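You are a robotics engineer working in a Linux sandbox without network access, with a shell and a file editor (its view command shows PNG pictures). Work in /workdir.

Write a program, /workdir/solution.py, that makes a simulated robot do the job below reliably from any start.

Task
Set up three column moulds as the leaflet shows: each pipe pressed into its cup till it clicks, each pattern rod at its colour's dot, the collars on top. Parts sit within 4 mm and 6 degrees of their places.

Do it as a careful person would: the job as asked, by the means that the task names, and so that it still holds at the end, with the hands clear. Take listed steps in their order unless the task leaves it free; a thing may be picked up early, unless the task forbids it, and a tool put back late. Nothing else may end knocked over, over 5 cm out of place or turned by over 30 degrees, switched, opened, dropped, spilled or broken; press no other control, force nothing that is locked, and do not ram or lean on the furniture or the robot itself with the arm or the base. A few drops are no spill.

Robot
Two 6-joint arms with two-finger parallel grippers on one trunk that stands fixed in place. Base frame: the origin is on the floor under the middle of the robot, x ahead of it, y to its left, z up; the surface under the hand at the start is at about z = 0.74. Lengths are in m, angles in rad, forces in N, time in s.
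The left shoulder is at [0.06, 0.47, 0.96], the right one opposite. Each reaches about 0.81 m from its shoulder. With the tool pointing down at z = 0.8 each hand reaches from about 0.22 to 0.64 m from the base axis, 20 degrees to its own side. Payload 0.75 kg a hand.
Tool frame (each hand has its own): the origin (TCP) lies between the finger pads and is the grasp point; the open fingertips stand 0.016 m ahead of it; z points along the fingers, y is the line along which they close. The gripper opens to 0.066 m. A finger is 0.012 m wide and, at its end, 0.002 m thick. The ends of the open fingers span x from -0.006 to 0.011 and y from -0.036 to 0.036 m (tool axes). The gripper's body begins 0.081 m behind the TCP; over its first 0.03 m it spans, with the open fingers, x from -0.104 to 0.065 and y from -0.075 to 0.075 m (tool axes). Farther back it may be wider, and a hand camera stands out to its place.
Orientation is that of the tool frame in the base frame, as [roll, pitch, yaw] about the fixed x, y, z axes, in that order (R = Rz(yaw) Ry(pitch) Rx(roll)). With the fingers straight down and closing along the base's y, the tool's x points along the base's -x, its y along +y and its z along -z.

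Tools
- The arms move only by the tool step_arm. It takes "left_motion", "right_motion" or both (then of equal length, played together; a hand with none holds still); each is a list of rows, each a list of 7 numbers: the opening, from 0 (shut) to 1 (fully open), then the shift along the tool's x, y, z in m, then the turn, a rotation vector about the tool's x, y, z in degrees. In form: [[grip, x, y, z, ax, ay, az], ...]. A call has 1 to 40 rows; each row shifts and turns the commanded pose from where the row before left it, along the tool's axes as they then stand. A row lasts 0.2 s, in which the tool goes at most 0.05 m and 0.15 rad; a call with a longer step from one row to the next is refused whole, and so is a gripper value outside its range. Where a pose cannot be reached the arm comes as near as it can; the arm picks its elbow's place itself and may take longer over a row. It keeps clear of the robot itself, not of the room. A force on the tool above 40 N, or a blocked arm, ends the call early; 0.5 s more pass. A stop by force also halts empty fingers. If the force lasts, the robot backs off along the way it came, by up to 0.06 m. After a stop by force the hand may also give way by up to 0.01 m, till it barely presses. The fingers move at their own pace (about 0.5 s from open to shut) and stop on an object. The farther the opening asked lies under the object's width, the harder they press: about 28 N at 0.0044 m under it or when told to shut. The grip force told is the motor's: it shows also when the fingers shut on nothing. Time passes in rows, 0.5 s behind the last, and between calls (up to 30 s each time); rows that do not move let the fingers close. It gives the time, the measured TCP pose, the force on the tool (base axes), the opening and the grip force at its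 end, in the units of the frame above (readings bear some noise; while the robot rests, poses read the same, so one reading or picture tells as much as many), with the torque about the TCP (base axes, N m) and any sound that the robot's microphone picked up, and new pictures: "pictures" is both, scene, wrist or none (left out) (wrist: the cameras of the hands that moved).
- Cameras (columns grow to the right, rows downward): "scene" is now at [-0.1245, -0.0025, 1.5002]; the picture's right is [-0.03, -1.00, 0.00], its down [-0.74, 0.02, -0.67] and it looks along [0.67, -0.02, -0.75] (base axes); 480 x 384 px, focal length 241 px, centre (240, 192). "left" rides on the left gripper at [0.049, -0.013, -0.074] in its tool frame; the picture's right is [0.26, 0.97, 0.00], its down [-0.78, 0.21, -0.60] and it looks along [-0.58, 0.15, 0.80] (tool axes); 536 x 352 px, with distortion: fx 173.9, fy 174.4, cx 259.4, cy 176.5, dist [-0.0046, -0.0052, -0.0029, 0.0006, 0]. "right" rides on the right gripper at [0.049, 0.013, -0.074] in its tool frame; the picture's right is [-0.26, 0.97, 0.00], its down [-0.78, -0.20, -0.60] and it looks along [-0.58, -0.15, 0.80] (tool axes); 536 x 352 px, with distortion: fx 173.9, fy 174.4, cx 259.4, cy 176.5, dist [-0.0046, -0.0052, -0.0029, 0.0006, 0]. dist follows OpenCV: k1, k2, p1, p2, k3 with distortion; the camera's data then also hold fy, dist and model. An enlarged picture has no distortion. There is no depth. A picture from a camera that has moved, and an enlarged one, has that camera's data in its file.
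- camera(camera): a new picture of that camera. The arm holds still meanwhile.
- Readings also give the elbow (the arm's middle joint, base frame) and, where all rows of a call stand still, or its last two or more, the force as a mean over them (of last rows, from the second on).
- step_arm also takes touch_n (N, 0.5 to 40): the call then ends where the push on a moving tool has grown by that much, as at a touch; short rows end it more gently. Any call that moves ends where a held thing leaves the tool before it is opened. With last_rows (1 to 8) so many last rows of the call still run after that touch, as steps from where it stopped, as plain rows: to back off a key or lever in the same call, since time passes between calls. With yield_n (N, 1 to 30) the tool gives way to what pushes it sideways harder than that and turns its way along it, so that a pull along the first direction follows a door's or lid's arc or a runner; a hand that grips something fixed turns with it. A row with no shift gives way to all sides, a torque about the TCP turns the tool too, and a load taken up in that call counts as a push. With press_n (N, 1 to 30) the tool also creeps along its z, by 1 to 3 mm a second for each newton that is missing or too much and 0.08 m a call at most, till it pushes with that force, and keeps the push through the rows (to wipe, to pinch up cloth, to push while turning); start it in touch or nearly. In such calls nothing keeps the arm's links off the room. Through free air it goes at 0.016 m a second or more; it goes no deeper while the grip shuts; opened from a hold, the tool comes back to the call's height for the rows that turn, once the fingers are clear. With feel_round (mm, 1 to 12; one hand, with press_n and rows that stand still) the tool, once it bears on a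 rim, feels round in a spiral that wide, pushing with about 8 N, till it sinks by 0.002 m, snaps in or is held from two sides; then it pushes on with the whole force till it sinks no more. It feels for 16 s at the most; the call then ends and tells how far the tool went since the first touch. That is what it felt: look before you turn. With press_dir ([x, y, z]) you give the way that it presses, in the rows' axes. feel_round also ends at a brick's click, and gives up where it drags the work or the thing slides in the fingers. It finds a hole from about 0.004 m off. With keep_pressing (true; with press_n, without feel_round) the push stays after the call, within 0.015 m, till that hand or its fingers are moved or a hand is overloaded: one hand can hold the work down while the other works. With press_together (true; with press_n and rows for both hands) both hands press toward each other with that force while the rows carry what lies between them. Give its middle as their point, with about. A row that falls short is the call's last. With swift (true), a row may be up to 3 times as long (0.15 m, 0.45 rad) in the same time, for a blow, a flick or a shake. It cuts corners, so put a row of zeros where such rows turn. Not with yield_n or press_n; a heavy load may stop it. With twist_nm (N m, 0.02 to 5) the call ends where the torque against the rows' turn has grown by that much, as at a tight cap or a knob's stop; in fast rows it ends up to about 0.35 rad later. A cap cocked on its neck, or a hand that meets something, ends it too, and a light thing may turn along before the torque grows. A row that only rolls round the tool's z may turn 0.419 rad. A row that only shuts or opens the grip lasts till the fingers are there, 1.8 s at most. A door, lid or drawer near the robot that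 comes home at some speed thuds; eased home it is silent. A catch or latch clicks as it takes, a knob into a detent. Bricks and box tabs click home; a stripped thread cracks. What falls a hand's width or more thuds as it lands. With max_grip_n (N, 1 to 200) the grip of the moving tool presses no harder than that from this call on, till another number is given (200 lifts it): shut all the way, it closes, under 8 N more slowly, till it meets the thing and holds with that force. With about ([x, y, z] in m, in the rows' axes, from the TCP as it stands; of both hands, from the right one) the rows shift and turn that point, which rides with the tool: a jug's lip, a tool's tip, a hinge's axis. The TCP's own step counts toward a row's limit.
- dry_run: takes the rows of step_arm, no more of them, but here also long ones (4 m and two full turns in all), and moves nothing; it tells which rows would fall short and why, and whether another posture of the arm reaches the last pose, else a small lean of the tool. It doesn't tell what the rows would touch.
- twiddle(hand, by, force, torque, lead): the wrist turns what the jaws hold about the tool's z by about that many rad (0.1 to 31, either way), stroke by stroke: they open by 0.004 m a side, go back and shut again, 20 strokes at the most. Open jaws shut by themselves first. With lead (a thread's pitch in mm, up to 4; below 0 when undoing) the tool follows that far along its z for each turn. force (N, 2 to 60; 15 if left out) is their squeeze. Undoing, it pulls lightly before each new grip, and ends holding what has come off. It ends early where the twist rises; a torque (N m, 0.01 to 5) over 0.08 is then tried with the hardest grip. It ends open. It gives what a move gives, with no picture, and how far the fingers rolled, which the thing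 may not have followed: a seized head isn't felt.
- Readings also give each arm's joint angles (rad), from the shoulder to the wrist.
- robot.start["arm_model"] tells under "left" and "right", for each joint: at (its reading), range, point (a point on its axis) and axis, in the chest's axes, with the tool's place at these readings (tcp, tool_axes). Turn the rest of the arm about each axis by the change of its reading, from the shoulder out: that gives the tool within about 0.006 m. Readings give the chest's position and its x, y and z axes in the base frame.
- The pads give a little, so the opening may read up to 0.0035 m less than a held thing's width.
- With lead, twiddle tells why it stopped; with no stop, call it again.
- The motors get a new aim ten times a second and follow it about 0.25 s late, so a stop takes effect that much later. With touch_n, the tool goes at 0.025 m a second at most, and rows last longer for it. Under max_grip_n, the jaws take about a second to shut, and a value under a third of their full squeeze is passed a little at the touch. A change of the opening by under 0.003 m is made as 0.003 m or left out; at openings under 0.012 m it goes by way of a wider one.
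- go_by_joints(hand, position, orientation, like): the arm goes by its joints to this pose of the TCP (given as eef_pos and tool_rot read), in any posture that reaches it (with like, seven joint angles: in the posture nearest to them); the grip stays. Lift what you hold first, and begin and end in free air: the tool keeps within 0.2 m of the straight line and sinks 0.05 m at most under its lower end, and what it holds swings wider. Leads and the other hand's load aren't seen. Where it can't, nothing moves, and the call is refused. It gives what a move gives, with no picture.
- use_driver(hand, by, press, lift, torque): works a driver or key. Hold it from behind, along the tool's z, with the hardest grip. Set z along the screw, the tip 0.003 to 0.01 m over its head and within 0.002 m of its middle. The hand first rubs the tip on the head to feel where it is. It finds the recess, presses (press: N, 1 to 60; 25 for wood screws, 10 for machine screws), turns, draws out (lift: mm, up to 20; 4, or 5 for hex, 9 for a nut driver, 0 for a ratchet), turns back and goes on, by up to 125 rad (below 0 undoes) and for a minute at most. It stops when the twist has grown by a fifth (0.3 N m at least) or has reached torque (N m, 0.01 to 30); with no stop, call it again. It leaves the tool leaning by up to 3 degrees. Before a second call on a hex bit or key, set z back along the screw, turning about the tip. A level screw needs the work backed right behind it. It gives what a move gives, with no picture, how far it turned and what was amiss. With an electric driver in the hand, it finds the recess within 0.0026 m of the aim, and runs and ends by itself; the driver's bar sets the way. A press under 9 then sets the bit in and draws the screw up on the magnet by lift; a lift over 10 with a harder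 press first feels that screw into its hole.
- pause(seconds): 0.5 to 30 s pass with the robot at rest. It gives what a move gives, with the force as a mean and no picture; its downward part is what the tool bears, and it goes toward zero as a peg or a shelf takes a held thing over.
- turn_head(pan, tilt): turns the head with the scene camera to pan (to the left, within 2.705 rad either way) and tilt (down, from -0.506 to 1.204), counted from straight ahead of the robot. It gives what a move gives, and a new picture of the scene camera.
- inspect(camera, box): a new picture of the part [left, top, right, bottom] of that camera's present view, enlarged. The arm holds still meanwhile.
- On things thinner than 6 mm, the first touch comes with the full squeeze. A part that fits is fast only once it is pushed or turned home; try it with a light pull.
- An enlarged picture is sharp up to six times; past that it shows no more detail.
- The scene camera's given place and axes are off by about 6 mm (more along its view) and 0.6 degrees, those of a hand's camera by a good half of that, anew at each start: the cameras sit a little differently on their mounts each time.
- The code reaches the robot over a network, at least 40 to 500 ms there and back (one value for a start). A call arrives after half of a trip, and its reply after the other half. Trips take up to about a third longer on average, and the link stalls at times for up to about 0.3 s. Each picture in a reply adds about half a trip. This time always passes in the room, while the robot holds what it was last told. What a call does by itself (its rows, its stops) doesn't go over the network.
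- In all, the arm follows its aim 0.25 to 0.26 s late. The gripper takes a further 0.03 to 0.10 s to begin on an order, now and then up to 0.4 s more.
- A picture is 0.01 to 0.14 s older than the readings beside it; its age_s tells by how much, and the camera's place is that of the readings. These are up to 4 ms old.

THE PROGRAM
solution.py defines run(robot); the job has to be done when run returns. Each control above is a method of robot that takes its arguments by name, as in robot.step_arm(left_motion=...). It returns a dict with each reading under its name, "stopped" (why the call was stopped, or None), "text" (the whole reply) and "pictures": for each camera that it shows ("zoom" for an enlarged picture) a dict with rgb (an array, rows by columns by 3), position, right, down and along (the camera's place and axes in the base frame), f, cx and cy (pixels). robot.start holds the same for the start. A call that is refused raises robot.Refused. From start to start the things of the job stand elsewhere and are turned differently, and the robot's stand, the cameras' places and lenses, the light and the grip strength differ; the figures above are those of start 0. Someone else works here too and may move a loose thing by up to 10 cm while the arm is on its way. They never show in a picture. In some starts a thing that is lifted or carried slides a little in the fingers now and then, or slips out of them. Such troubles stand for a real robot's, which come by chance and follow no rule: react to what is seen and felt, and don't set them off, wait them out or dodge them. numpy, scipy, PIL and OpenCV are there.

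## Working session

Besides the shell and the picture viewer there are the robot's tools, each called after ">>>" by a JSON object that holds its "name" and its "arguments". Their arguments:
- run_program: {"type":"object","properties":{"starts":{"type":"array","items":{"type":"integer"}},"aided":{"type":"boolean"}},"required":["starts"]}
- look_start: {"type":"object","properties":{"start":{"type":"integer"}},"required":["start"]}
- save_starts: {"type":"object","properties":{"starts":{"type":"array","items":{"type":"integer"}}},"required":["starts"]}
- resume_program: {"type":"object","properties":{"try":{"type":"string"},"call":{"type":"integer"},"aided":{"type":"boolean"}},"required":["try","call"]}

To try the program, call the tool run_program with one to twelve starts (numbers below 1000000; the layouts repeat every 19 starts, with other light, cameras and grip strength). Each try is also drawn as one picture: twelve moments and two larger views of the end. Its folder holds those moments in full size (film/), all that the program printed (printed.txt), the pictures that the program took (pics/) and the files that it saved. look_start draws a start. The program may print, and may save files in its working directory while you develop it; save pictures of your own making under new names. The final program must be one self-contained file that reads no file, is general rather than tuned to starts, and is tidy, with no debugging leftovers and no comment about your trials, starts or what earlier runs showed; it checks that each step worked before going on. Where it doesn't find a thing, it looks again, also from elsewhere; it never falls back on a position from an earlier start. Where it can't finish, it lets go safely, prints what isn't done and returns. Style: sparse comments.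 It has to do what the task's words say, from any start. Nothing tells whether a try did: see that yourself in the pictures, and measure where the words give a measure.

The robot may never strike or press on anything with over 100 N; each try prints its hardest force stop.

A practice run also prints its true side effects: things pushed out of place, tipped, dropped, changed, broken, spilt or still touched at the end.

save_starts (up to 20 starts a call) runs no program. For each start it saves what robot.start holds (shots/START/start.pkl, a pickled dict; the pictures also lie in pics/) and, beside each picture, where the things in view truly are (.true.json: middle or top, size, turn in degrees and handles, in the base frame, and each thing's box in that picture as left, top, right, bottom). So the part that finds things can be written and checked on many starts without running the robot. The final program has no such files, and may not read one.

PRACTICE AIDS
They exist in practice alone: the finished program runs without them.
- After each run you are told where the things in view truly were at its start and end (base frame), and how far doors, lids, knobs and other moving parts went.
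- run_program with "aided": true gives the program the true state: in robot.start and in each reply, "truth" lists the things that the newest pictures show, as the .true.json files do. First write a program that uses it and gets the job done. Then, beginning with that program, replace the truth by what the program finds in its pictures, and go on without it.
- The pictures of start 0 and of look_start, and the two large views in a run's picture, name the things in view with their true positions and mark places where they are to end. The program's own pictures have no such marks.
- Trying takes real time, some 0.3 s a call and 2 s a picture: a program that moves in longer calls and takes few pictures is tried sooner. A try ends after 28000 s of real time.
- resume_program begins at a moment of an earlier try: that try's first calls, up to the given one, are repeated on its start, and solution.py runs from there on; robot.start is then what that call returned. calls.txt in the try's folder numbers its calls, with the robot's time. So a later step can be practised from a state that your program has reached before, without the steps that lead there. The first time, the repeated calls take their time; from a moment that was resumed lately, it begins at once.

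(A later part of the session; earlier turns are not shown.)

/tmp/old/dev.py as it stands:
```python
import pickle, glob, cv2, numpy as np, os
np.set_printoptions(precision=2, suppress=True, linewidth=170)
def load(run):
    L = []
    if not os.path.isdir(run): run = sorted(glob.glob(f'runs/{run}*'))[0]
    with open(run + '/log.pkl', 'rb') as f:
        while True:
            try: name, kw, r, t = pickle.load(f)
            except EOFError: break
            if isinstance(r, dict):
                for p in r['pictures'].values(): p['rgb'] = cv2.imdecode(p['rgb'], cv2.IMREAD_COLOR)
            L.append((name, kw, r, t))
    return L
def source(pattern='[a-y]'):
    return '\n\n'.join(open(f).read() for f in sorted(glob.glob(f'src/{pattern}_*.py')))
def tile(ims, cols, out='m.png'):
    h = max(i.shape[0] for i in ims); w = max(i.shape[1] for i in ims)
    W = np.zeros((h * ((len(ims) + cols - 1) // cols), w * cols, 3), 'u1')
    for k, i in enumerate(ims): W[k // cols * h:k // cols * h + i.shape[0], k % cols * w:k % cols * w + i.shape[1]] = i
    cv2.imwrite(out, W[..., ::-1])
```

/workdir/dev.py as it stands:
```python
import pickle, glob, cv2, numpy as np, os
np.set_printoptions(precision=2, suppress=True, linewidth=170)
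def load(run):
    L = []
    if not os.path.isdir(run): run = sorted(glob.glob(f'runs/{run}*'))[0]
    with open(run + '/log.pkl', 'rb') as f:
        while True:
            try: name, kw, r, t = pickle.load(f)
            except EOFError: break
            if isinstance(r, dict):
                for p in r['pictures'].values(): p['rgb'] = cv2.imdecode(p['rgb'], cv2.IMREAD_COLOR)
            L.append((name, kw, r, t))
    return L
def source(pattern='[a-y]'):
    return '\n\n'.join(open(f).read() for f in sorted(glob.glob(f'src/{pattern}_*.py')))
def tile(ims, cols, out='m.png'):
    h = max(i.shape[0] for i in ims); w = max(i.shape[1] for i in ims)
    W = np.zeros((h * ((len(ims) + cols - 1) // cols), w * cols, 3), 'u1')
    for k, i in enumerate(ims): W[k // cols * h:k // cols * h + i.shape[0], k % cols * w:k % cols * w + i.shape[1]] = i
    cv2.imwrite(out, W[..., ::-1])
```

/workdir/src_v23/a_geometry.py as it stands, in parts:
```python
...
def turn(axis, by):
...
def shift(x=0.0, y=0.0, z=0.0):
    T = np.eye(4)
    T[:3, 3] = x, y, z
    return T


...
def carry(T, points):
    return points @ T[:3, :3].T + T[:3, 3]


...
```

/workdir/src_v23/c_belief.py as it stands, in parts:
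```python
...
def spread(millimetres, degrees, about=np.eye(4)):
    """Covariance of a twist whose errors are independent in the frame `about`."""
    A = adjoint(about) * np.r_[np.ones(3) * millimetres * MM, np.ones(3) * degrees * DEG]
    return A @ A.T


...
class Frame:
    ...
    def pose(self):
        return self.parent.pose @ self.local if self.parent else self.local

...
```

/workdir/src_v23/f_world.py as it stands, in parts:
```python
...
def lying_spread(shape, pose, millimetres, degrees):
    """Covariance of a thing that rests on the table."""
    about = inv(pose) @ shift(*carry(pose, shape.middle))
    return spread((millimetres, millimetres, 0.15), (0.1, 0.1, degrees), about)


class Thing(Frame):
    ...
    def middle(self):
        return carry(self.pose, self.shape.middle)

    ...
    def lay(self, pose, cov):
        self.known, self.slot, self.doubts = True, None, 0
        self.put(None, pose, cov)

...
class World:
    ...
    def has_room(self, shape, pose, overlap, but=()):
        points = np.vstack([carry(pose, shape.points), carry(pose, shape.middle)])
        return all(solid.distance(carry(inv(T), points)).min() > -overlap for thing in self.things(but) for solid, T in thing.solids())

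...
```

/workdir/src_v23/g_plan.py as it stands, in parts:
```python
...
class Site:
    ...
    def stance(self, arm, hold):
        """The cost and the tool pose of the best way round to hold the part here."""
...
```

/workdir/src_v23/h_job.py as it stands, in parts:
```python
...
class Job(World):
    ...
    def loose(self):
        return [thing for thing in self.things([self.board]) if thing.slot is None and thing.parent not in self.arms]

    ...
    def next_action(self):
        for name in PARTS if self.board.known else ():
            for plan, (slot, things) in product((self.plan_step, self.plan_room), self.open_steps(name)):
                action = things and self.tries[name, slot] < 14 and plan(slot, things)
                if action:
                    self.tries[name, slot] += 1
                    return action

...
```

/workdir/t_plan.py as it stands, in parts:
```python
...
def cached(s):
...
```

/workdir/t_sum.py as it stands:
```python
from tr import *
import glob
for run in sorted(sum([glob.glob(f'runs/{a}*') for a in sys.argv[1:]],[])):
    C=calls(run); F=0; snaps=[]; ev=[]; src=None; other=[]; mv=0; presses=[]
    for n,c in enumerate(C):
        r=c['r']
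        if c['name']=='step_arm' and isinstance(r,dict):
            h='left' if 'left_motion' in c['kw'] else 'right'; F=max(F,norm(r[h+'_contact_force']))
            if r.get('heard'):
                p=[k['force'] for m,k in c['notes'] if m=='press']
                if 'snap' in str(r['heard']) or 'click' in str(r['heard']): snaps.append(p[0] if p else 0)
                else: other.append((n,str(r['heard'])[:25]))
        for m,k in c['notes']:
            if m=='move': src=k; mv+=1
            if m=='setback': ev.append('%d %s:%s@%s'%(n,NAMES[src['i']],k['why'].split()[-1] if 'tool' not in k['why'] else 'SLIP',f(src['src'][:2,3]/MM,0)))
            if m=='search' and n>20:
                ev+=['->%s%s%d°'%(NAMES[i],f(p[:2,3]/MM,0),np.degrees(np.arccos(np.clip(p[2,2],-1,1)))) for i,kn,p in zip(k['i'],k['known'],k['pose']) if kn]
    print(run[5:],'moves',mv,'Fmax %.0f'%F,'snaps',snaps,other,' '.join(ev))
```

>>> {"name": "run_program", "arguments": {"starts": [52,53,54,55,56,57,58,59,60,61,62,63]}}

```text
start 52: the program ran to its end; ended at 537 s after 455 calls; force stops 0; side effects: none; picture: runs/024_start52/film.png
truly, at the start (base frame, m): end cup middle [0.349, -0.023, 0.751], turned -127.0 degrees; red pattern rod middle [0.404, -0.338, 0.81], turned -110.0 degrees; pouring collar middle [0.465, -0.481, 0.754], turned -83.0 degrees; end cup middle [0.477, -0.015, 0.751], turned -68.0 degrees; blue pattern rod middle [0.626, -0.384, 0.81], turned -158.0 degrees; pouring collar middle [0.579, -0.512, 0.754], turned 179.0 degrees; end cup middle [0.661, -0.192, 0.751], turned 160.0 degrees; yellow pattern rod middle [0.321, -0.406, 0.81], turned 138.0 degrees; pouring collar middle [0.766, -0.533, 0.754], turned -86.0 degrees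; mould pipe middle [0.363, 0.111, 0.765], turned 122.0 degrees; mould pipe middle [0.47, 0.142, 0.765], turned -148.0 degrees; mould pipe middle [0.644, 0.073, 0.765], turned 129.0 degrees; letter t middle [0.562, 0.224, 0.759], turned -90.0 degrees; honey lip balm middle [0.418, -0.654, 0.776], turned -40.0 degrees; rose lip balm middle [0.372, -0.654, 0.776], turned -90.0 degrees; brass letter holder middle [0.453, 0.35, 0.76], turned -90.0 degrees
truly, at the end (base frame, m): end cup middle [0.518, -0.132, 0.763], turned -147.0 degrees; red pattern rod middle [0.519, -0.131, 0.827], turned -64.0 degrees; pouring collar middle [0.518, -0.22, 0.861], turned -33.0 degrees; end cup middle [0.519, -0.22, 0.763], turned -45.0 degrees; pouring collar middle [0.517, -0.132, 0.861], turned -141.0 degrees; end cup middle [0.519, -0.307, 0.763], turned 90.0 degrees; yellow pattern rod middle [0.519, -0.306, 0.827], turned 144.0 degrees; pouring collar middle [0.519, -0.307, 0.861], turned -26.0 degrees; mould pipe middle [0.518, -0.132, 0.807], turned 139.0 degrees; mould pipe middle [0.519, -0.22, 0.807], turned 12.0 degrees; mould pipe middle [0.519, -0.307, 0.807], turned -19.0 degrees; rose lip balm middle [0.372, -0.654, 0.776], turned -90.0 degrees; honey lip balm middle [0.372, -0.7, 0.776], turned -90.0 degrees; honey lip balm middle [0.418, -0.654, 0.776], turned -40.0 degrees; mint lip balm middle [0.418, -0.7, 0.776], turned -90.0 degrees; mint lip balm middle [0.372, -0.746, 0.776], turned -40.0 degrees

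start 53: the program ran to its end; ended at 666 s after 490 calls; force stops 0; side effects: none; picture: runs/024_start53/film.png
truly, at the start (base frame, m): end cup middle [0.364, 0.04, 0.751], turned -22.0 degrees; red pattern rod middle [0.517, -0.207, 0.81], turned 86.0 degrees; pouring collar middle [0.422, -0.238, 0.754], turned 158.0 degrees; end cup middle [0.469, 0.193, 0.751], turned -100.0 degrees; blue pattern rod middle [0.715, -0.178, 0.81], turned -176.0 degrees; pouring collar middle [0.543, -0.297, 0.754], turned -142.0 degrees; end cup middle [0.614, 0.113, 0.751], turned 89.0 degrees; yellow pattern rod middle [0.429, -0.138, 0.81], turned -51.0 degrees; pouring collar middle [0.745, -0.265, 0.754], turned 50.0 degrees; mould pipe middle [0.375, 0.259, 0.765], turned -94.0 degrees; mould pipe middle [0.407, 0.368, 0.765], turned 80.0 degrees; mould pipe middle [0.637, 0.306, 0.765], turned -161.0 degrees; letter t middle [0.562, 0.424, 0.759], turned -90.0 degrees
truly, at the end (base frame, m): end cup middle [0.518, -0.021, 0.763], turned -38.0 degrees; red pattern rod middle [0.519, 0.068, 0.827], turned 137.0 degrees; pouring collar middle [0.518, 0.068, 0.861], turned -142.0 degrees; end cup middle [0.519, 0.068, 0.763], turned -104.0 degrees; pouring collar middle [0.517, -0.021, 0.861], turned 164.0 degrees; end cup middle [0.518, -0.108, 0.763], turned 74.0 degrees; pouring collar middle [0.518, -0.108, 0.861], turned 165.0 degrees; mould pipe middle [0.518, -0.021, 0.807], turned 176.0 degrees; mould pipe middle [0.519, 0.068, 0.807], turned 75.0 degrees; mould pipe middle [0.518, -0.108, 0.807], turned 25.0 degrees; mint lip balm middle [0.372, -0.546, 0.776], turned -40.0 degrees; honey lip balm middle [0.372, -0.5, 0.776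], turned -90.0 degrees; rose lip balm middle [0.418, -0.546, 0.776], turned -40.0 degrees; rose lip balm middle [0.372, -0.454, 0.776], turned -90.0 degrees; mint lip balm middle [0.418, -0.5, 0.776], turned -90.0 degrees; honey lip balm middle [0.464, -0.546, 0.776], turned 10.0 degrees

start 54: the program ran to its end; ended at 781 s after 529 calls; force stops 0; side effects: none; picture: runs/024_start54/film.png
truly, at the start (base frame, m): end cup middle [0.308, 0.034, 0.751], turned -34.0 degrees; red pattern rod middle [0.4, -0.086, 0.81], turned 96.0 degrees; pouring collar middle [0.319, -0.274, 0.754], turned -110.0 degrees; end cup middle [0.626, 0.059, 0.751], turned -44.0 degrees; blue pattern rod middle [0.657, -0.148, 0.81], turned -35.0 degrees; pouring collar middle [0.432, -0.275, 0.754], turned 14.0 degrees; end cup middle [0.652, 0.161, 0.751], turned 40.0 degrees; yellow pattern rod middle [0.506, -0.222, 0.81], turned -7.0 degrees; pouring collar middle [0.627, -0.291, 0.754], turned 55.0 degrees; mould pipe middle [0.435, 0.258, 0.765], turned -46.0 degrees; mould pipe middle [0.54, 0.29, 0.79], turned -100.0 degrees; mould pipe middle [0.647, 0.268, 0.765], turned 97.0 degrees; letter e middle [0.606, 0.424, 0.759], turned -90.0 degrees; letter r middle [0.562, 0.508, 0.759], turned -90.0 degrees; brass letter holder middle [0.453, 0.55, 0.76], turned -90.0 degrees; steel thumb nut middle [0.664, 0.434, 0.754], turned 90.0 degrees
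truly, at the end (base frame, m): end cup middle [0.518, -0.02, 0.763], turned -19.0 degrees; red pattern rod middle [0.518, 0.066, 0.827], turned 111.0 degrees; pouring collar middle [0.517, -0.107, 0.861], turned 6.0 degrees; end cup middle [0.518, -0.107, 0.763], turned -116.0 degrees; pouring collar middle [0.518, 0.067, 0.861], turned 63.0 degrees; end cup middle [0.518, 0.067, 0.763], turned -24.0 degrees; pouring collar middle [0.517, -0.019, 0.861], turned 90.0 degrees; mould pipe middle [0.518, 0.067, 0.807], turned 70.0 degrees; mould pipe middle [0.518, -0.02, 0.807], turned -86.0 degrees; mould pipe middle [0.518, -0.107, 0.807], turned 26.0 degrees; mint lip balm middle [0.372, -0.546, 0.776], turned -40.0 degrees; honey lip balm middle [0.372, -0.5, 0.776], turned -90.0 degrees; rose lip balm middle [0.418, -0.546, 0.776], turned -40.0 degrees; rose lip balm middle [0.372, -0.454, 0.776], turned -90.0 degrees; mint lip balm middle [0.418, -0.5, 0.776], turned -90.0 degrees; honey lip balm middle [0.464, -0.546, 0.776], turned 10.0 degrees
setback: stopped in row 6 (right hand): the held thing left the tool

start 55: the program ran to its end; ended at 642 s after 510 calls; force stops 0; side effects: none; picture: runs/024_start55/film.png
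truly, at the start (base frame, m): end cup middle [0.339, 0.036, 0.751], turned 167.0 degrees; red pattern rod middle [0.584, -0.264, 0.81], turned 21.0 degrees; pouring collar middle [0.365, -0.273, 0.754], turned -138.0 degrees; end cup middle [0.522, 0.199, 0.751], turned -89.0 degrees; blue pattern rod middle [0.646, -0.025, 0.81], turned 98.0 degrees; pouring collar middle [0.477, -0.264, 0.754], turned -107.0 degrees; end cup middle [0.636, 0.092, 0.751], turned 48.0 degrees; yellow pattern rod middle [0.354, -0.125, 0.81], turned -145.0 degrees; pouring collar middle [0.752, -0.283, 0.754], turned -118.0 degrees; mould pipe middle [0.332, 0.172, 0.765], turned 29.0 degrees; mould pipe middle [0.467, 0.309, 0.765], turned 52.0 degrees; mould pipe middle [0.619, 0.261, 0.765], turned 161.0 degrees; letter e middle [0.606, 0.424, 0.759], turned -90.0 degrees; letter r middle [0.562, 0.466, 0.759], turned -90.0 degrees; steel thumb nut middle [0.664, 0.434, 0.754], turned 90.0 degrees; brass letter holder middle [0.453, 0.55, 0.76], turned -90.0 degrees
truly, at the end (base frame, m): end cup middle [0.517, -0.021, 0.763], turned 132.0 degrees; red pattern rod middle [0.519, 0.067, 0.827], turned 82.0 degrees; pouring collar middle [0.517, 0.067, 0.861], turned -92.0 degrees; end cup middle [0.518, 0.067, 0.763], turned -99.0 degrees; pouring collar middle [0.517, -0.021, 0.861], turned -62.0 degrees; end cup middle [0.518, -0.108, 0.763], turned -78.0 degrees; pouring collar middle [0.518, -0.108, 0.861], turned -58.0 degrees; mould pipe middle [0.517, -0.021, 0.807], turned 176.0 degrees; mould pipe middle [0.518, 0.067, 0.807], turned 76.0 degrees; mould pipe middle [0.518, -0.108, 0.807], turned 144.0 degrees; mint lip balm middle [0.372, -0.546, 0.776], turned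 -40.0 degrees; honey lip balm middle [0.372, -0.5, 0.776], turned -90.0 degrees; rose lip balm middle [0.418, -0.546, 0.776], turned -40.0 degrees; rose lip balm middle [0.372, -0.454, 0.776], turned -90.0 degrees; mint lip balm middle [0.418, -0.5, 0.776], turned -90.0 degrees; honey lip balm middle [0.464, -0.546, 0.776], turned 10.0 degrees
setback: a pipe is not where it was

start 56: the program ran to its end; ended at 638 s after 525 calls; force stops 0; side effects: none; picture: runs/024_start56/film.png
truly, at the start (base frame, m): end cup middle [0.291, 0.01, 0.751], turned 31.0 degrees; red pattern rod middle [0.486, -0.227, 0.81], turned 16.0 degrees; pouring collar middle [0.318, -0.247, 0.754], turned -89.0 degrees; end cup middle [0.403, 0.082, 0.751], turned -87.0 degrees; blue pattern rod middle [0.573, -0.21, 0.81], turned -64.0 degrees; pouring collar middle [0.551, -0.328, 0.754], turned -95.0 degrees; end cup middle [0.639, 0.072, 0.751], turned -162.0 degrees; yellow pattern rod middle [0.386, -0.159, 0.81], turned -164.0 degrees; pouring collar middle [0.66, -0.244, 0.754], turned -98.0 degrees; mould pipe middle [0.359, 0.223, 0.765], turned -73.0 degrees; mould pipe middle [0.535, 0.308, 0.79], turned -73.0 degrees; mould pipe middle [0.705, 0.267, 0.765], turned 63.0 degrees; rose lip balm middle [0.372, -0.454, 0.776], turned -90.0 degrees
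truly, at the end (base frame, m): end cup middle [0.518, 0.067, 0.763], turned 63.0 degrees; red pattern rod middle [0.519, 0.067, 0.827], turned 77.0 degrees; pouring collar middle [0.517, -0.109, 0.861], turned 6.0 degrees; end cup middle [0.518, -0.019, 0.763], turned -87.0 degrees; blue pattern rod middle [0.519, -0.019, 0.827], turned -18.0 degrees; pouring collar middle [0.518, 0.068, 0.861], turned -80.0 degrees; end cup middle [0.517, -0.109, 0.763], turned -134.0 degrees; pouring collar middle [0.519, -0.019, 0.861], turned -78.0 degrees; mould pipe middle [0.518, 0.067, 0.807], turned 71.0 degrees; mould pipe middle [0.518, -0.019, 0.807], turned -144.0 degrees; mould pipe middle [0.517, -0.109, 0.807], turned 13.0 degrees; mint lip balm middle [0.372, -0.546, 0.776], turned -40.0 degrees; honey lip balm middle [0.372, -0.5, 0.776], turned -90.0 degrees; rose lip balm middle [0.418, -0.546, 0.776], turned -40.0 degrees; rose lip balm middle [0.372, -0.454, 0.776], turned -90.0 degrees; mint lip balm middle [0.418, -0.5, 0.776], turned -90.0 degrees

start 57: the program ran to its end; ended at 868 s after 479 calls; force stops 0; side effects: none; picture: runs/024_start57/film.png
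truly, at the start (base frame, m): end cup middle [0.401, -0.005, 0.751], turned -88.0 degrees; red pattern rod middle [0.57, -0.35, 0.81], turned 99.0 degrees; pouring collar middle [0.294, -0.36, 0.754], turned -47.0 degrees; end cup middle [0.474, 0.147, 0.751], turned 0.0 degrees; blue pattern rod middle [0.758, -0.365, 0.81], turned 6.0 degrees; pouring collar middle [0.418, -0.355, 0.754], turned 41.0 degrees; end cup middle [0.596, 0.113, 0.751], turned 149.0 degrees; yellow pattern rod middle [0.434, -0.25, 0.81], turned -38.0 degrees; pouring collar middle [0.688, -0.448, 0.754], turned 174.0 degrees; mould pipe middle [0.326, 0.107, 0.765], turned -124.0 degrees; mould pipe middle [0.567, 0.22, 0.765], turned 117.0 degrees; mould pipe middle [0.686, 0.191, 0.765], turned 166.0 degrees; letter t middle [0.562, 0.324, 0.759], turned -90.0 degrees; letter r middle [0.562, 0.366, 0.759], turned -90.0 degrees; brass letter holder middle [0.453, 0.45, 0.76], turned -90.0 degrees; letter e middle [0.606, 0.324, 0.759], turned -90.0 degrees
truly, at the end (base frame, m): end cup middle [0.518, -0.032, 0.763], turned -78.0 degrees; pouring collar middle [0.518, -0.119, 0.861], turned -167.0 degrees; end cup middle [0.519, -0.119, 0.763], turned -76.0 degrees; pouring collar middle [0.518, -0.033, 0.861], turned -49.0 degrees; end cup middle [0.518, -0.208, 0.763], turned 125.0 degrees; yellow pattern rod middle [0.519, -0.209, 0.827], turned -43.0 degrees; pouring collar middle [0.518, -0.208, 0.861], turned 170.0 degrees; mould pipe middle [0.519, -0.119, 0.807], turned -90.0 degrees; mould pipe middle [0.518, -0.032, 0.807], turned 174.0 degrees; mould pipe middle [0.518, -0.208, 0.807], turned 40.0 degrees; honey lip balm middle [0.372, -0.6, 0.776], turned -90.0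 degrees; rose lip balm middle [0.372, -0.554, 0.776], turned -90.0 degrees; mint lip balm middle [0.372, -0.646, 0.776], turned -40.0 degrees; mint lip balm middle [0.418, -0.6, 0.776], turned -90.0 degrees; honey lip balm middle [0.418, -0.554, 0.776], turned -40.0 degrees; rose lip balm middle [0.418, -0.646, 0.776], turned -40.0 degrees

start 58: the program ran to its end; ended at 725 s after 453 calls; force stops 0; side effects: none; picture: runs/024_start58/film.png
truly, at the start (base frame, m): end cup middle [0.323, 0.077, 0.751], turned -49.0 degrees; red pattern rod middle [0.619, -0.063, 0.81], turned -68.0 degrees; pouring collar middle [0.332, -0.283, 0.754], turned -129.0 degrees; end cup middle [0.483, 0.207, 0.751], turned -110.0 degrees; blue pattern rod middle [0.601, -0.198, 0.81], turned -39.0 degrees; pouring collar middle [0.571, -0.292, 0.754], turned -72.0 degrees; end cup middle [0.599, 0.161, 0.751], turned 177.0 degrees; yellow pattern rod middle [0.399, -0.187, 0.81], turned -58.0 degrees; pouring collar middle [0.741, -0.283, 0.754], turned -8.0 degrees; mould pipe middle [0.298, 0.253, 0.765], turned -156.0 degrees; mould pipe middle [0.446, 0.325, 0.765], turned -23.0 degrees; mould pipe middle [0.619, 0.328, 0.765], turned 80.0 degrees; letter t middle [0.562, 0.424, 0.759], turned -90.0 degrees; letter r middle [0.562, 0.466, 0.759], turned -90.0 degrees; letter e middle [0.606, 0.424, 0.759], turned -90.0 degrees; brass letter holder middle [0.453, 0.55, 0.76], turned -90.0 degrees
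truly, at the end (base frame, m): end cup middle [0.518, -0.021, 0.763], turned -69.0 degrees; red pattern rod middle [0.52, 0.068, 0.827], turned -99.0 degrees; pouring collar middle [0.518, 0.068, 0.861], turned -89.0 degrees; end cup middle [0.519, 0.068, 0.763], turned -126.0 degrees; pouring collar middle [0.518, -0.021, 0.861], turned -36.0 degrees; end cup middle [0.518, -0.109, 0.763], turned 117.0 degrees; pouring collar middle [0.518, -0.109, 0.861], turned 48.0 degrees; mould pipe middle [0.518, -0.021, 0.807], turned 91.0 degrees; mould pipe middle [0.519, 0.068, 0.807], turned 72.0 degrees; mould pipe middle [0.518, -0.109, 0.807], turned 29.0 degrees; mint lip balm middle [0.372, -0.546, 0.776], turned -40.0 degrees; honey lip balm middle [0.372, -0.5, 0.776], turned -90.0 degrees; rose lip balm middle [0.418, -0.546, 0.776], turned -40.0 degrees; rose lip balm middle [0.372, -0.454, 0.776], turned -90.0 degrees; mint lip balm middle [0.418, -0.5, 0.776], turned -90.0 degrees; honey lip balm middle [0.464, -0.546, 0.776], turned 10.0 degrees

start 59: the program ran to its end; ended at 600 s after 459 calls; force stops 0; side effects: none; picture: runs/024_start59/film.png
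truly, at the start (base frame, m): end cup middle [0.394, 0.005, 0.751], turned 88.0 degrees; red pattern rod middle [0.395, -0.215, 0.81], turned 166.0 degrees; pouring collar middle [0.415, -0.41, 0.754], turned -118.0 degrees; end cup middle [0.452, 0.086, 0.751], turned -97.0 degrees; blue pattern rod middle [0.564, -0.276, 0.81], turned -98.0 degrees; pouring collar middle [0.55, -0.414, 0.754], turned 125.0 degrees; end cup middle [0.608, 0.051, 0.751], turned -117.0 degrees; yellow pattern rod middle [0.299, -0.225, 0.81], turned -180.0 degrees; pouring collar middle [0.727, -0.374, 0.754], turned 139.0 degrees; mould pipe middle [0.322, 0.17, 0.765], turned -10.0 degrees; mould pipe middle [0.43, 0.21, 0.765], turned -109.0 degrees; mould pipe middle [0.637, 0.203, 0.765], turned 132.0 degrees; letter t middle [0.562, 0.324, 0.759], turned -90.0 degrees; letter r middle [0.562, 0.366, 0.759], turned -90.0 degrees; brass letter holder middle [0.453, 0.45, 0.76], turned -90.0 degrees; letter e middle [0.606, 0.324, 0.759], turned -90.0 degrees
truly, at the end (base frame, m): end cup middle [0.519, -0.032, 0.763], turned 97.0 degrees; red pattern rod middle [0.519, -0.031, 0.827], turned 127.0 degrees; pouring collar middle [0.519, -0.207, 0.861], turned -77.0 degrees; end cup middle [0.519, -0.12, 0.763], turned -73.0 degrees; blue pattern rod middle [0.519, -0.12, 0.827], turned -83.0 degrees; pouring collar middle [0.518, -0.121, 0.861], turned 176.0 degrees; end cup middle [0.518, -0.207, 0.763], turned -54.0 degrees; pouring collar middle [0.518, -0.032, 0.861], turned 175.0 degrees; mould pipe middle [0.519, -0.032, 0.807], turned -180.0 degrees; mould pipe middle [0.519, -0.12, 0.807], turned -172.0 degrees; mould pipe middle [0.518, -0.207, 0.807], turned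 -167.0 degrees; honey lip balm middle [0.372, -0.6, 0.776], turned -90.0 degrees; rose lip balm middle [0.372, -0.554, 0.776], turned -90.0 degrees; mint lip balm middle [0.372, -0.646, 0.776], turned -40.0 degrees; mint lip balm middle [0.418, -0.6, 0.776], turned -90.0 degrees; honey lip balm middle [0.418, -0.554, 0.776], turned -40.0 degrees

start 60: the program ran to its end; ended at 578 s after 446 calls; force stops 0; side effects: none; picture: runs/024_start60/film.png
truly, at the start (base frame, m): end cup middle [0.374, -0.123, 0.751], turned -85.0 degrees; red pattern rod middle [0.521, -0.357, 0.81], turned 32.0 degrees; pouring collar middle [0.305, -0.434, 0.754], turned 133.0 degrees; end cup middle [0.41, -0.033, 0.751], turned 76.0 degrees; blue pattern rod middle [0.652, -0.333, 0.81], turned -128.0 degrees; pouring collar middle [0.476, -0.446, 0.754], turned 176.0 degrees; end cup middle [0.637, -0.127, 0.751], turned -141.0 degrees; yellow pattern rod middle [0.388, -0.313, 0.81], turned -123.0 degrees; pouring collar middle [0.637, -0.444, 0.754], turned -141.0 degrees; mould pipe middle [0.336, 0.135, 0.765], turned 31.0 degrees; mould pipe middle [0.555, 0.046, 0.79], turned -100.0 degrees; mould pipe middle [0.634, 0.073, 0.79], turned -91.0 degrees
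truly, at the end (base frame, m): pouring collar middle [0.518, -0.258, 0.861], turned 33.0 degrees; end cup middle [0.519, -0.17, 0.763], turned 101.0 degrees; blue pattern rod middle [0.52, -0.169, 0.827], turned -112.0 degrees; pouring collar middle [0.518, -0.17, 0.861], turned 165.0 degrees; end cup middle [0.518, -0.257, 0.763], turned 131.0 degrees; yellow pattern rod middle [0.519, -0.256, 0.827], turned -122.0 degrees; pouring collar middle [0.519, -0.081, 0.861], turned -96.0 degrees; mould pipe middle [0.519, -0.17, 0.807], turned -81.0 degrees; mould pipe middle [0.519, -0.081, 0.807], turned -140.0 degrees; mould pipe middle [0.518, -0.257, 0.807], turned -111.0 degrees; rose lip balm middle [0.372, -0.604, 0.776], turned -90.0 degrees; honey lip balm middle [0.372, -0.65, 0.776], turned -90.0 degrees; mint lip balm middle [0.372, -0.696, 0.776], turned -40.0 degrees; honey lip balm middle [0.418, -0.604, 0.776], turned -40.0 degrees; mint lip balm middle [0.418, -0.65, 0.776], turned -90.0 degrees; rose lip balm middle [0.418, -0.696, 0.776], turned -40.0 degrees
setback: stopped in row 32 (right hand): the held thing left the tool

start 61: the program ran to its end; ended at 611 s after 502 calls; force stops 0; side effects: none; picture: runs/024_start61/film.png
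truly, at the start (base frame, m): end cup middle [0.299, 0.076, 0.751], turned -65.0 degrees; red pattern rod middle [0.56, -0.197, 0.81], turned 0.0 degrees; pouring collar middle [0.361, -0.291, 0.754], turned -72.0 degrees; end cup middle [0.539, 0.173, 0.751], turned 124.0 degrees; blue pattern rod middle [0.634, -0.076, 0.81], turned 128.0 degrees; pouring collar middle [0.487, -0.257, 0.754], turned -104.0 degrees; end cup middle [0.685, 0.201, 0.751], turned -58.0 degrees; yellow pattern rod middle [0.433, -0.123, 0.81], turned -75.0 degrees; pouring collar middle [0.602, -0.272, 0.754], turned 25.0 degrees; mould pipe middle [0.428, 0.256, 0.765], turned -46.0 degrees; mould pipe middle [0.552, 0.258, 0.79], turned -91.0 degrees; mould pipe middle [0.58, 0.348, 0.765], turned -112.0 degrees; letter t middle [0.562, 0.424, 0.759], turned -90.0 degrees; letter r middle [0.562, 0.466, 0.759], turned -90.0 degrees; letter e middle [0.606, 0.424, 0.759], turned -90.0 degrees; brass letter holder middle [0.453, 0.55, 0.76], turned -90.0 degrees
truly, at the end (base frame, m): end cup middle [0.519, -0.02, 0.763], turned -102.0 degrees; red pattern rod middle [0.518, 0.069, 0.827], turned 60.0 degrees; pouring collar middle [0.518, -0.107, 0.861], turned 33.0 degrees; end cup middle [0.518, 0.069, 0.763], turned 34.0 degrees; pouring collar middle [0.517, 0.068, 0.861], turned -53.0 degrees; end cup middle [0.518, -0.107, 0.763], turned -43.0 degrees; pouring collar middle [0.519, -0.019, 0.861], turned 60.0 degrees; mould pipe middle [0.518, 0.069, 0.807], turned 75.0 degrees; mould pipe middle [0.519, -0.02, 0.807], turned -153.0 degrees; mould pipe middle [0.518, -0.107, 0.807], turned 0.0 degrees; mint lip balm middle [0.372, -0.546, 0.776], turned -40.0 degrees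; honey lip balm middle [0.372, -0.5, 0.776], turned -90.0 degrees; rose lip balm middle [0.418, -0.546, 0.776], turned -40.0 degrees; mint lip balm middle [0.418, -0.5, 0.776], turned -90.0 degrees; rose lip balm middle [0.372, -0.454, 0.776], turned -90.0 degrees; honey lip balm middle [0.464, -0.546, 0.776], turned 10.0 degrees

start 62: the program ran to its end; ended at 734 s after 458 calls; force stops 0; side effects: none; picture: runs/024_start62/film.png
truly, at the start (base frame, m): end cup middle [0.292, -0.107, 0.751], turned 146.0 degrees; red pattern rod middle [0.546, -0.41, 0.81], turned 18.0 degrees; pouring collar middle [0.294, -0.436, 0.754], turned -56.0 degrees; end cup middle [0.453, 0.054, 0.751], turned -167.0 degrees; blue pattern rod middle [0.617, -0.332, 0.81], turned 2.0 degrees; pouring collar middle [0.538, -0.497, 0.754], turned 3.0 degrees; end cup middle [0.56, -0.018, 0.751], turned -109.0 degrees; yellow pattern rod middle [0.382, -0.378, 0.81], turned 11.0 degrees; pouring collar middle [0.686, -0.457, 0.754], turned -103.0 degrees; mould pipe middle [0.368, 0.116, 0.765], turned -176.0 degrees; mould pipe middle [0.452, 0.167, 0.765], turned -170.0 degrees; mould pipe middle [0.65, 0.11, 0.765], turned 166.0 degrees; brass letter holder middle [0.453, 0.35, 0.76], turned -90.0 degrees; letter t middle [0.562, 0.224, 0.759], turned -90.0 degrees; letter r middle [0.562, 0.266, 0.759], turned -90.0 degrees; letter r middle [0.562, 0.308, 0.759], turned -90.0 degrees
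truly, at the end (base frame, m): end cup middle [0.518, -0.132, 0.763], turned 127.0 degrees; red pattern rod middle [0.517, -0.132, 0.827], turned 50.0 degrees; pouring collar middle [0.517, -0.307, 0.861], turned -145.0 degrees; end cup middle [0.518, -0.307, 0.763], turned 55.0 degrees; blue pattern rod middle [0.516, -0.22, 0.827], turned 19.0 degrees; pouring collar middle [0.517, -0.132, 0.861], turned 49.0 degrees; end cup middle [0.517, -0.22, 0.763], turned -68.0 degrees; yellow pattern rod middle [0.516, -0.307, 0.827], turned 12.0 degrees; pouring collar middle [0.516, -0.22, 0.861], turned -56.0 degrees; mould pipe middle [0.518, -0.132, 0.807], turned 137.0 degrees; mould pipe middle [0.517, -0.22, 0.807], turned 7.0 degrees; mould pipe middle [0.518, -0.307, 0.807], turned 56.0 degrees; rose lip balm middle [0.372, -0.654, 0.776], turned -90.0 degrees; honey lip balm middle [0.372, -0.7, 0.776], turned -90.0 degrees; honey lip balm middle [0.418, -0.654, 0.776], turned -40.0 degrees; mint lip balm middle [0.372, -0.746, 0.776], turned -40.0 degrees

start 63: the program ran to its end; ended at 612 s after 447 calls; force stops 0; side effects: none; picture: runs/024_start63/film.png
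truly, at the start (base frame, m): end cup middle [0.35, -0.234, 0.751], turned 116.0 degrees; red pattern rod middle [0.468, -0.529, 0.81], turned -87.0 degrees; pouring collar middle [0.422, -0.647, 0.754], turned -79.0 degrees; end cup middle [0.417, -0.096, 0.751], turned -105.0 degrees; blue pattern rod middle [0.634, -0.442, 0.81], turned 122.0 degrees; pouring collar middle [0.517, -0.621, 0.754], turned -75.0 degrees; end cup middle [0.624, -0.165, 0.751], turned 155.0 degrees; yellow pattern rod middle [0.279, -0.54, 0.81], turned 155.0 degrees; pouring collar middle [0.62, -0.562, 0.754], turned -118.0 degrees; mould pipe middle [0.429, 0.033, 0.765], turned 118.0 degrees; mould pipe middle [0.535, 0.012, 0.765], turned 16.0 degrees; mould pipe middle [0.627, 0.007, 0.765], turned -126.0 degrees; letter t middle [0.562, 0.124, 0.759], turned -90.0 degrees; brass letter holder middle [0.453, 0.25, 0.76], turned -90.0 degrees; letter r middle [0.562, 0.166, 0.759], turned -90.0 degrees; letter r middle [0.562, 0.208, 0.759], turned -90.0 degrees
truly, at the end (base frame, m): end cup middle [0.518, -0.32, 0.763], turned 120.0 degrees; red pattern rod middle [0.516, -0.232, 0.827], turned -51.0 degrees; pouring collar middle [0.518, -0.408, 0.861], turned -57.0 degrees; end cup middle [0.517, -0.232, 0.763], turned -125.0 degrees; blue pattern rod middle [0.516, -0.32, 0.827], turned 134.0 degrees; pouring collar middle [0.517, -0.319, 0.861], turned 11.0 degrees; end cup middle [0.519, -0.408, 0.763], turned -180.0 degrees; yellow pattern rod middle [0.52, -0.408, 0.827], turned -180.0 degrees; pouring collar middle [0.517, -0.232, 0.861], turned -82.0 degrees; mould pipe middle [0.517, -0.232, 0.807], turned 104.0 degrees; mould pipe middle [0.517, -0.32,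 0.807], turned -155.0 degrees; mould pipe middle [0.519, -0.408, 0.807], turned -169.0 degrees; rose lip balm middle [0.372, -0.754, 0.776], turned -90.0 degrees; honey lip balm middle [0.418, -0.754, 0.776], turned -40.0 degrees; honey lip balm middle [0.372, -0.8, 0.776], turned -90.0 degrees; mint lip balm middle [0.418, -0.8, 0.776], turned -90.0 degrees
```

```bash
cd /workdir && export OMP_NUM_THREADS=1 && python3 t_sum.py 024 && rm -f m.png && python3 ends.py 024 && ls -la m.png; head -5 runs/024_start60/calls.txt; grep -n -i "left the" runs/024_start60/calls.txt | head -3
```

```text
024_start52 moves 14 Fmax 9 snaps [16, 16, 16] [] 
024_start53 moves 16 Fmax 8 snaps [16, 16, 16] [] 
024_start54 moves 16 Fmax 10 snaps [16, 16, 16] [] 121 c0:SLIP@(281 -95) ->c0(289 -91)0°
024_start55 moves 17 Fmax 8 snaps [16, 16, 16] [] ->p2(617 286)90° 180 p2:was@(644 305)
024_start56 moves 16 Fmax 11 snaps [16, 16, 16] [] 
024_start57 moves 15 Fmax 9 snaps [16, 16, 16] [] 
024_start58 moves 15 Fmax 11 snaps [16, 16, 16] [] 
024_start59 moves 15 Fmax 13 snaps [20, 16, 16] [] 
024_start60 moves 14 Fmax 8 snaps [16, 16, 16] [] 166 p2:SLIP@(308 180) ->p2(348 -67)0°
024_start61 moves 16 Fmax 9 snaps [16, 12, 16] [] 
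024_start62 moves 14 Fmax 15 snaps [12, 16, 16] [] 
024_start63 moves 14 Fmax 8 snaps [16, 16, 16] [] 
-rw-r--r-- 1 agent agent 1281412 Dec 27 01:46 m.png
1 1.2 s turn_head
2 2.1 s go_by_joints
3 3.0 s go_by_joints
4 7.6 s step_arm
5 10.7 s step_arm
```

View /workdir/m.png

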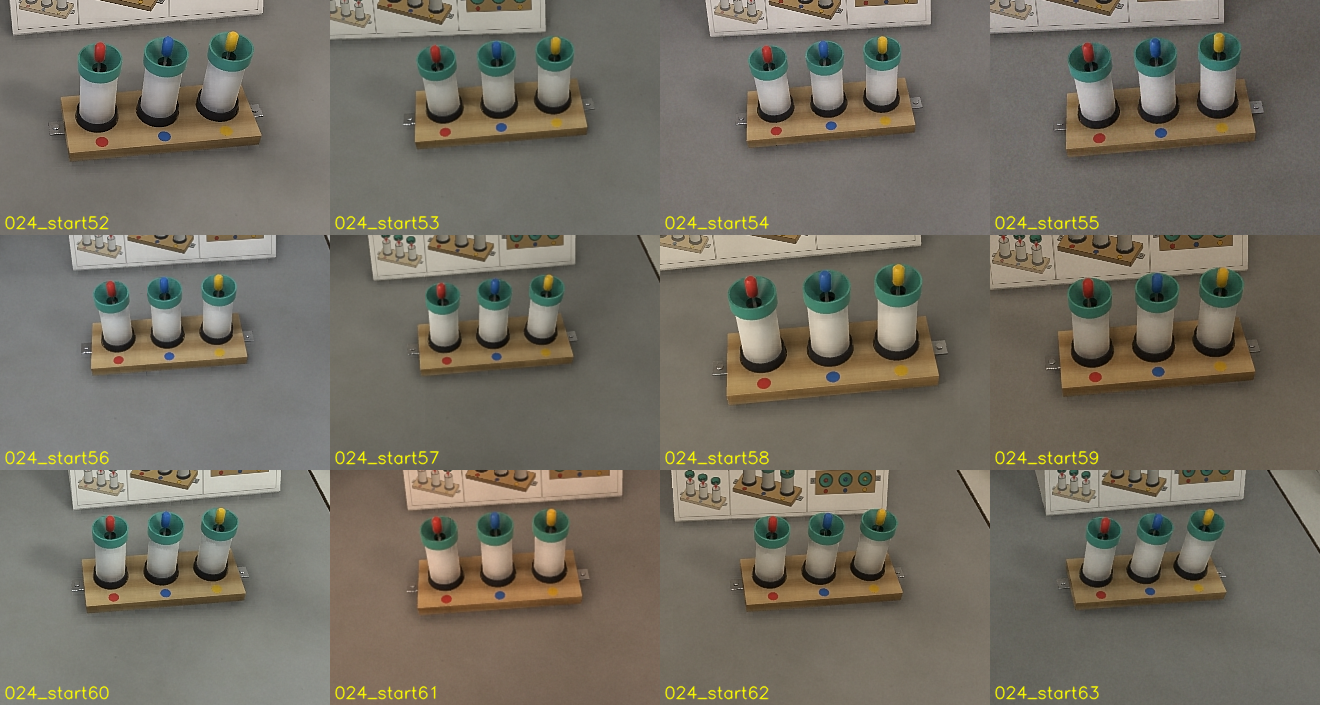

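```bash
cd /workdir && cat t_plan.py | head -50
```

```text
from t_survey import *
import pickle,os
def cached(s):
    w,v,L=setup(s); fn=f'cache/w{s}.pkl'; os.makedirs('cache',exist_ok=True)
    if os.path.exists(fn):
        P,eye,dots=pickle.load(open(fn,'rb'))
        for t,p in zip([w.board]+w.parts,P): t.lay(p,lying_spread(t.shape,p,2,2))
        w.eye.local=eye; w.dots=dots; w.board.shape=board_shape(dots)
    else:
        w.search(v); pickle.dump(([t.pose for t in [w.board]+w.parts],w.eye.local,w.dots),open(fn,'wb'))
    w.map_clutter(v)
    return w,v
if __name__=='__main__':
  ims=[]
  for s in map(int,sys.argv[1:]):
    w,v=cached(s); t0=time.time(); out=[]
    im=np.clip(v.rgb,0,255).astype('u1').copy()
    for p in v.project(w.clutter): cv2.circle(im,tuple(p.astype(int)),1,(255,0,0),-1)
    far=lambda k:-min(norm(carry(w.board.pose,np.r_[SLOTS[k],0])-a.shoulder[:3,3]) for a in w.arms)
    for name in PARTS:
        for slot in sorted(range(3),key=far):
            for tries in range(4):
                T=[t for t in w.parts if t.shape.name==name and t.slot is None and (name!='rod' or t.shape.tint==w.dots[slot])]
                m=plan_move(w,[t for t in T if t.moves],slot) or plan_move(w,T,slot)
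                if m is None: out.append(f'{name}{slot}:NONE'); break
                t,arm,hold,src,dst=m; fin=dst.slot is not None
                c1,T1=src.stance(arm,hold); c2,T2=dst.stance(arm,hold)
                out.append('%s%s:%s t%d h%d %.1f/%.1f'%(name[:3],slot if fin else '~',arm.name[0],round(np.degrees(np.arccos(-hold[2,2]))),carry(hold,PINCH)[2]/MM+.5,c1,c2))
                a,b=v.project(np.array([t.middle,carry(dst.pose,t.shape.middle)])).astype(int); cv2.arrowedLine(im,tuple(a),tuple(b),(0,255,0) if arm.name=='left' else (0,0,255),1,cv2.LINE_AA,0,0.05)
                t.lay(dst.pose,lying_spread(t.shape,dst.pose,2,2)); t.moves+=1
                if fin: t.slot=slot; break
    print(s,'t%.0f'%(time.time()-t0),' | '.join(out),flush=True); ims.append(im[100:560,50:900])
  tile(ims,2,f'm{sys.argv[1]}.png')
```

```bash
cd /workdir && export OMP_NUM_THREADS=1 && cat > t_mc.py <<'E'
"""planner only, on random mixes of the known layouts (each part from another layout, jittered)"""
from t_plan import *
exec(source('h'))
B={}
for s in range(19):
    w,v=cached(s); B[s]=(w.board.pose,[t.pose for t in w.parts],w.clutter,w.dots)
w.__class__=Job
def reach(p): return min(norm(p[:2]-a.shoulder[:2,3]) for a in w.arms)
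far={}
for s in B:
    for t,p in zip(w.parts,B[s][1]): far[t.shape.name]=max(far.get(t.shape.name,0),reach(carry(p,t.shape.middle)))
print({k:round(x,3) for k,x in far.items()})
for seed in range(int(sys.argv[1]),int(sys.argv[2])):
    rng=np.random.default_rng(seed); s=rng.integers(19); board,_,w.clutter,w.dots=B[s]; w.board.lay(board,spread(1,0.2)); w.tries=Counter()
    for t in w.parts: t.known=False; t.moves=0
    for i,t in enumerate(w.parts):
        for _ in range(500):
            o=rng.integers(19); j=i if i<3 else i//3*3+rng.integers(3); p=B[o][1][j]; m=carry(p,t.shape.middle)
            to=m-B[o][0][:3,3]+board[:3,3]+np.r_[rng.normal(0,0.015,2),0]; to[2]=m[2]; p=shift(*to)@turn(2,rng.uniform(0,6.3))@shift(*-m)@p
            pts=carry(p,t.shape.points)
            if reach(to)<far[t.shape.name]+0.015 and to[0]>0.27 and w.has_room(t.shape,p,-0.018) and cKDTree(w.clutter).query(pts)[0].min()>0.008: break
        t.lay(p,lying_spread(t.shape,p,2,2))
    out=[]; worst=0; t0=time.time(); n=0
    while True:
        a=w.next_action()
        if not a: break
        n+=1
        if a.func==w.roll: t,arm,tool,way=a.args; t.lay(shift(*0.06*way)@t.pose,spread(1,1)); t.moves+=1; out.append('roll'); continue
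        t,arm,hold,src,dst=a.args; c=max(src.stance(arm,hold)[0],dst.stance(arm,hold)[0])
        if c>3: out.append('%s%s:%.1f'%(t.shape.name,f'{t.middle[:2].round(2)}',c))
        t.lay(dst.pose,lying_spread(t.shape,dst.pose,2,2)); t.moves+=1; t.slot=dst.slot
    left=[(t.shape.name,t.middle.round(3),round(reach(t.middle),3),round(t.pose[2,2],1)) for t in w.loose()]
    print(seed,s,'moves',n,'t%.0f'%(time.time()-t0),' '.join(out),'LEFT %s'%left if left else '',flush=True)
E
(timeout 3000 python3 t_mc.py 0 100 > mc1.txt 2>&1 &); (timeout 3000 python3 t_mc.py 100 200 > mc2.txt 2>&1 &); sleep 420; head -1 mc1.txt; cat mc1.txt mc2.txt | grep -c moves; cat mc1.txt mc2.txt | grep -E "LEFT|:|roll|Error" | cut -c1-260
```

```text
{'rod': np.float64(0.743), 'collar': np.float64(0.723), 'cup': np.float64(0.703), 'pipe': np.float64(0.736)}
200
{'rod': np.float64(0.743), 'collar': np.float64(0.723), 'cup': np.float64(0.703), 'pipe': np.float64(0.736)}
5 12 moves 10 t33 cup[ 0.63 -0.05]:3.8 LEFT [('rod', array([ 0.46, -0.37,  0.81]), np.float64(0.415), np.float64(1.0)), ('collar', array([ 0.36, -0.53,  0.75]), np.float64(0.305), np.float64(1.0)), ('pipe', array([0.69, 0.08, 0.77]), np.float64(0.744), np.floa
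15 17 moves 15 t4  LEFT [('collar', array([ 0.76, -0.26,  0.75]), np.float64(0.734), np.float64(1.0))]
22 14 moves 15 t4 cup[0.61 0.02]:4.1 
28 12 moves 12 t34  LEFT [('rod', array([ 0.42, -0.35,  0.81]), np.float64(0.376), np.float64(1.0)), ('collar', array([ 0.72, -0.48,  0.75]), np.float64(0.665), np.float64(1.0)), ('pipe', array([0.68, 0.07, 0.77]), np.float64(0.741), np.float64(0.0))]
29 17 moves 16 t3 collar[ 0.77 -0.33]:3.5 
30 2 moves 14 t4 collar[ 0.78 -0.46]:3.3 
44 12 moves 14 t4 cup[ 0.67 -0.12]:3.2 
45 17 moves 16 t2 cup[0.63 0.04]:4.4 
47 1 moves 15 t4  LEFT [('collar', array([ 0.78, -0.31,  0.75]), np.float64(0.738), np.float64(1.0))]
51 7 moves 14 t4  LEFT [('collar', array([ 0.8 , -0.47,  0.75]), np.float64(0.735), np.float64(1.0))]
53 14 moves 14 t4 cup[ 0.63 -0.05]:3.2 
63 8 moves 13 t2  LEFT [('collar', array([ 0.79, -0.38,  0.75]), np.float64(0.736), np.float64(1.0))]
65 3 moves 13 t2 cup[ 0.61 -0.01]:3.7 
81 1 moves 15 t4  LEFT [('collar', array([ 0.77, -0.3 ,  0.75]), np.float64(0.735), np.float64(1.0))]
96 15 moves 16 t3 cup[0.63 0.04]:3.1 
{'rod': np.float64(0.743), 'collar': np.float64(0.723), 'cup': np.float64(0.703), 'pipe': np.float64(0.736)}
103 10 moves 13 t2 pipe[0.64 0.05]:3.6 
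136 18 moves 16 t5 cup[0.62 0.03]:4.4 collar[ 0.78 -0.34]:3.1 
141 7 moves 14 t3 cup[ 0.61 -0.02]:3.7 
181 13 moves 15 t10 roll 
189 7 moves 11 t30  LEFT [('rod', array([ 0.29, -0.27,  0.81]), np.float64(0.305), np.float64(1.0)), ('collar', array([ 0.31, -0.39,  0.75]), np.float64(0.264), np.float64(1.0)), ('pipe', array([0.7 , 0.13, 0.77]), np.float64(0.726), np.float64(-0.0))]
193 12 moves 10 t26  LEFT [('rod', array([ 0.47, -0.39,  0.81]), np.float64(0.422), np.float64(1.0)), ('collar', array([ 0.45, -0.54,  0.75]), np.float64(0.397), np.float64(1.0)), ('pipe', array([0.68, 0.08, 0.77]), np.float64(0.732), np.float64(0.0))]
196 4 moves 15 t4 cup[0.61 0.02]:3.4 
```

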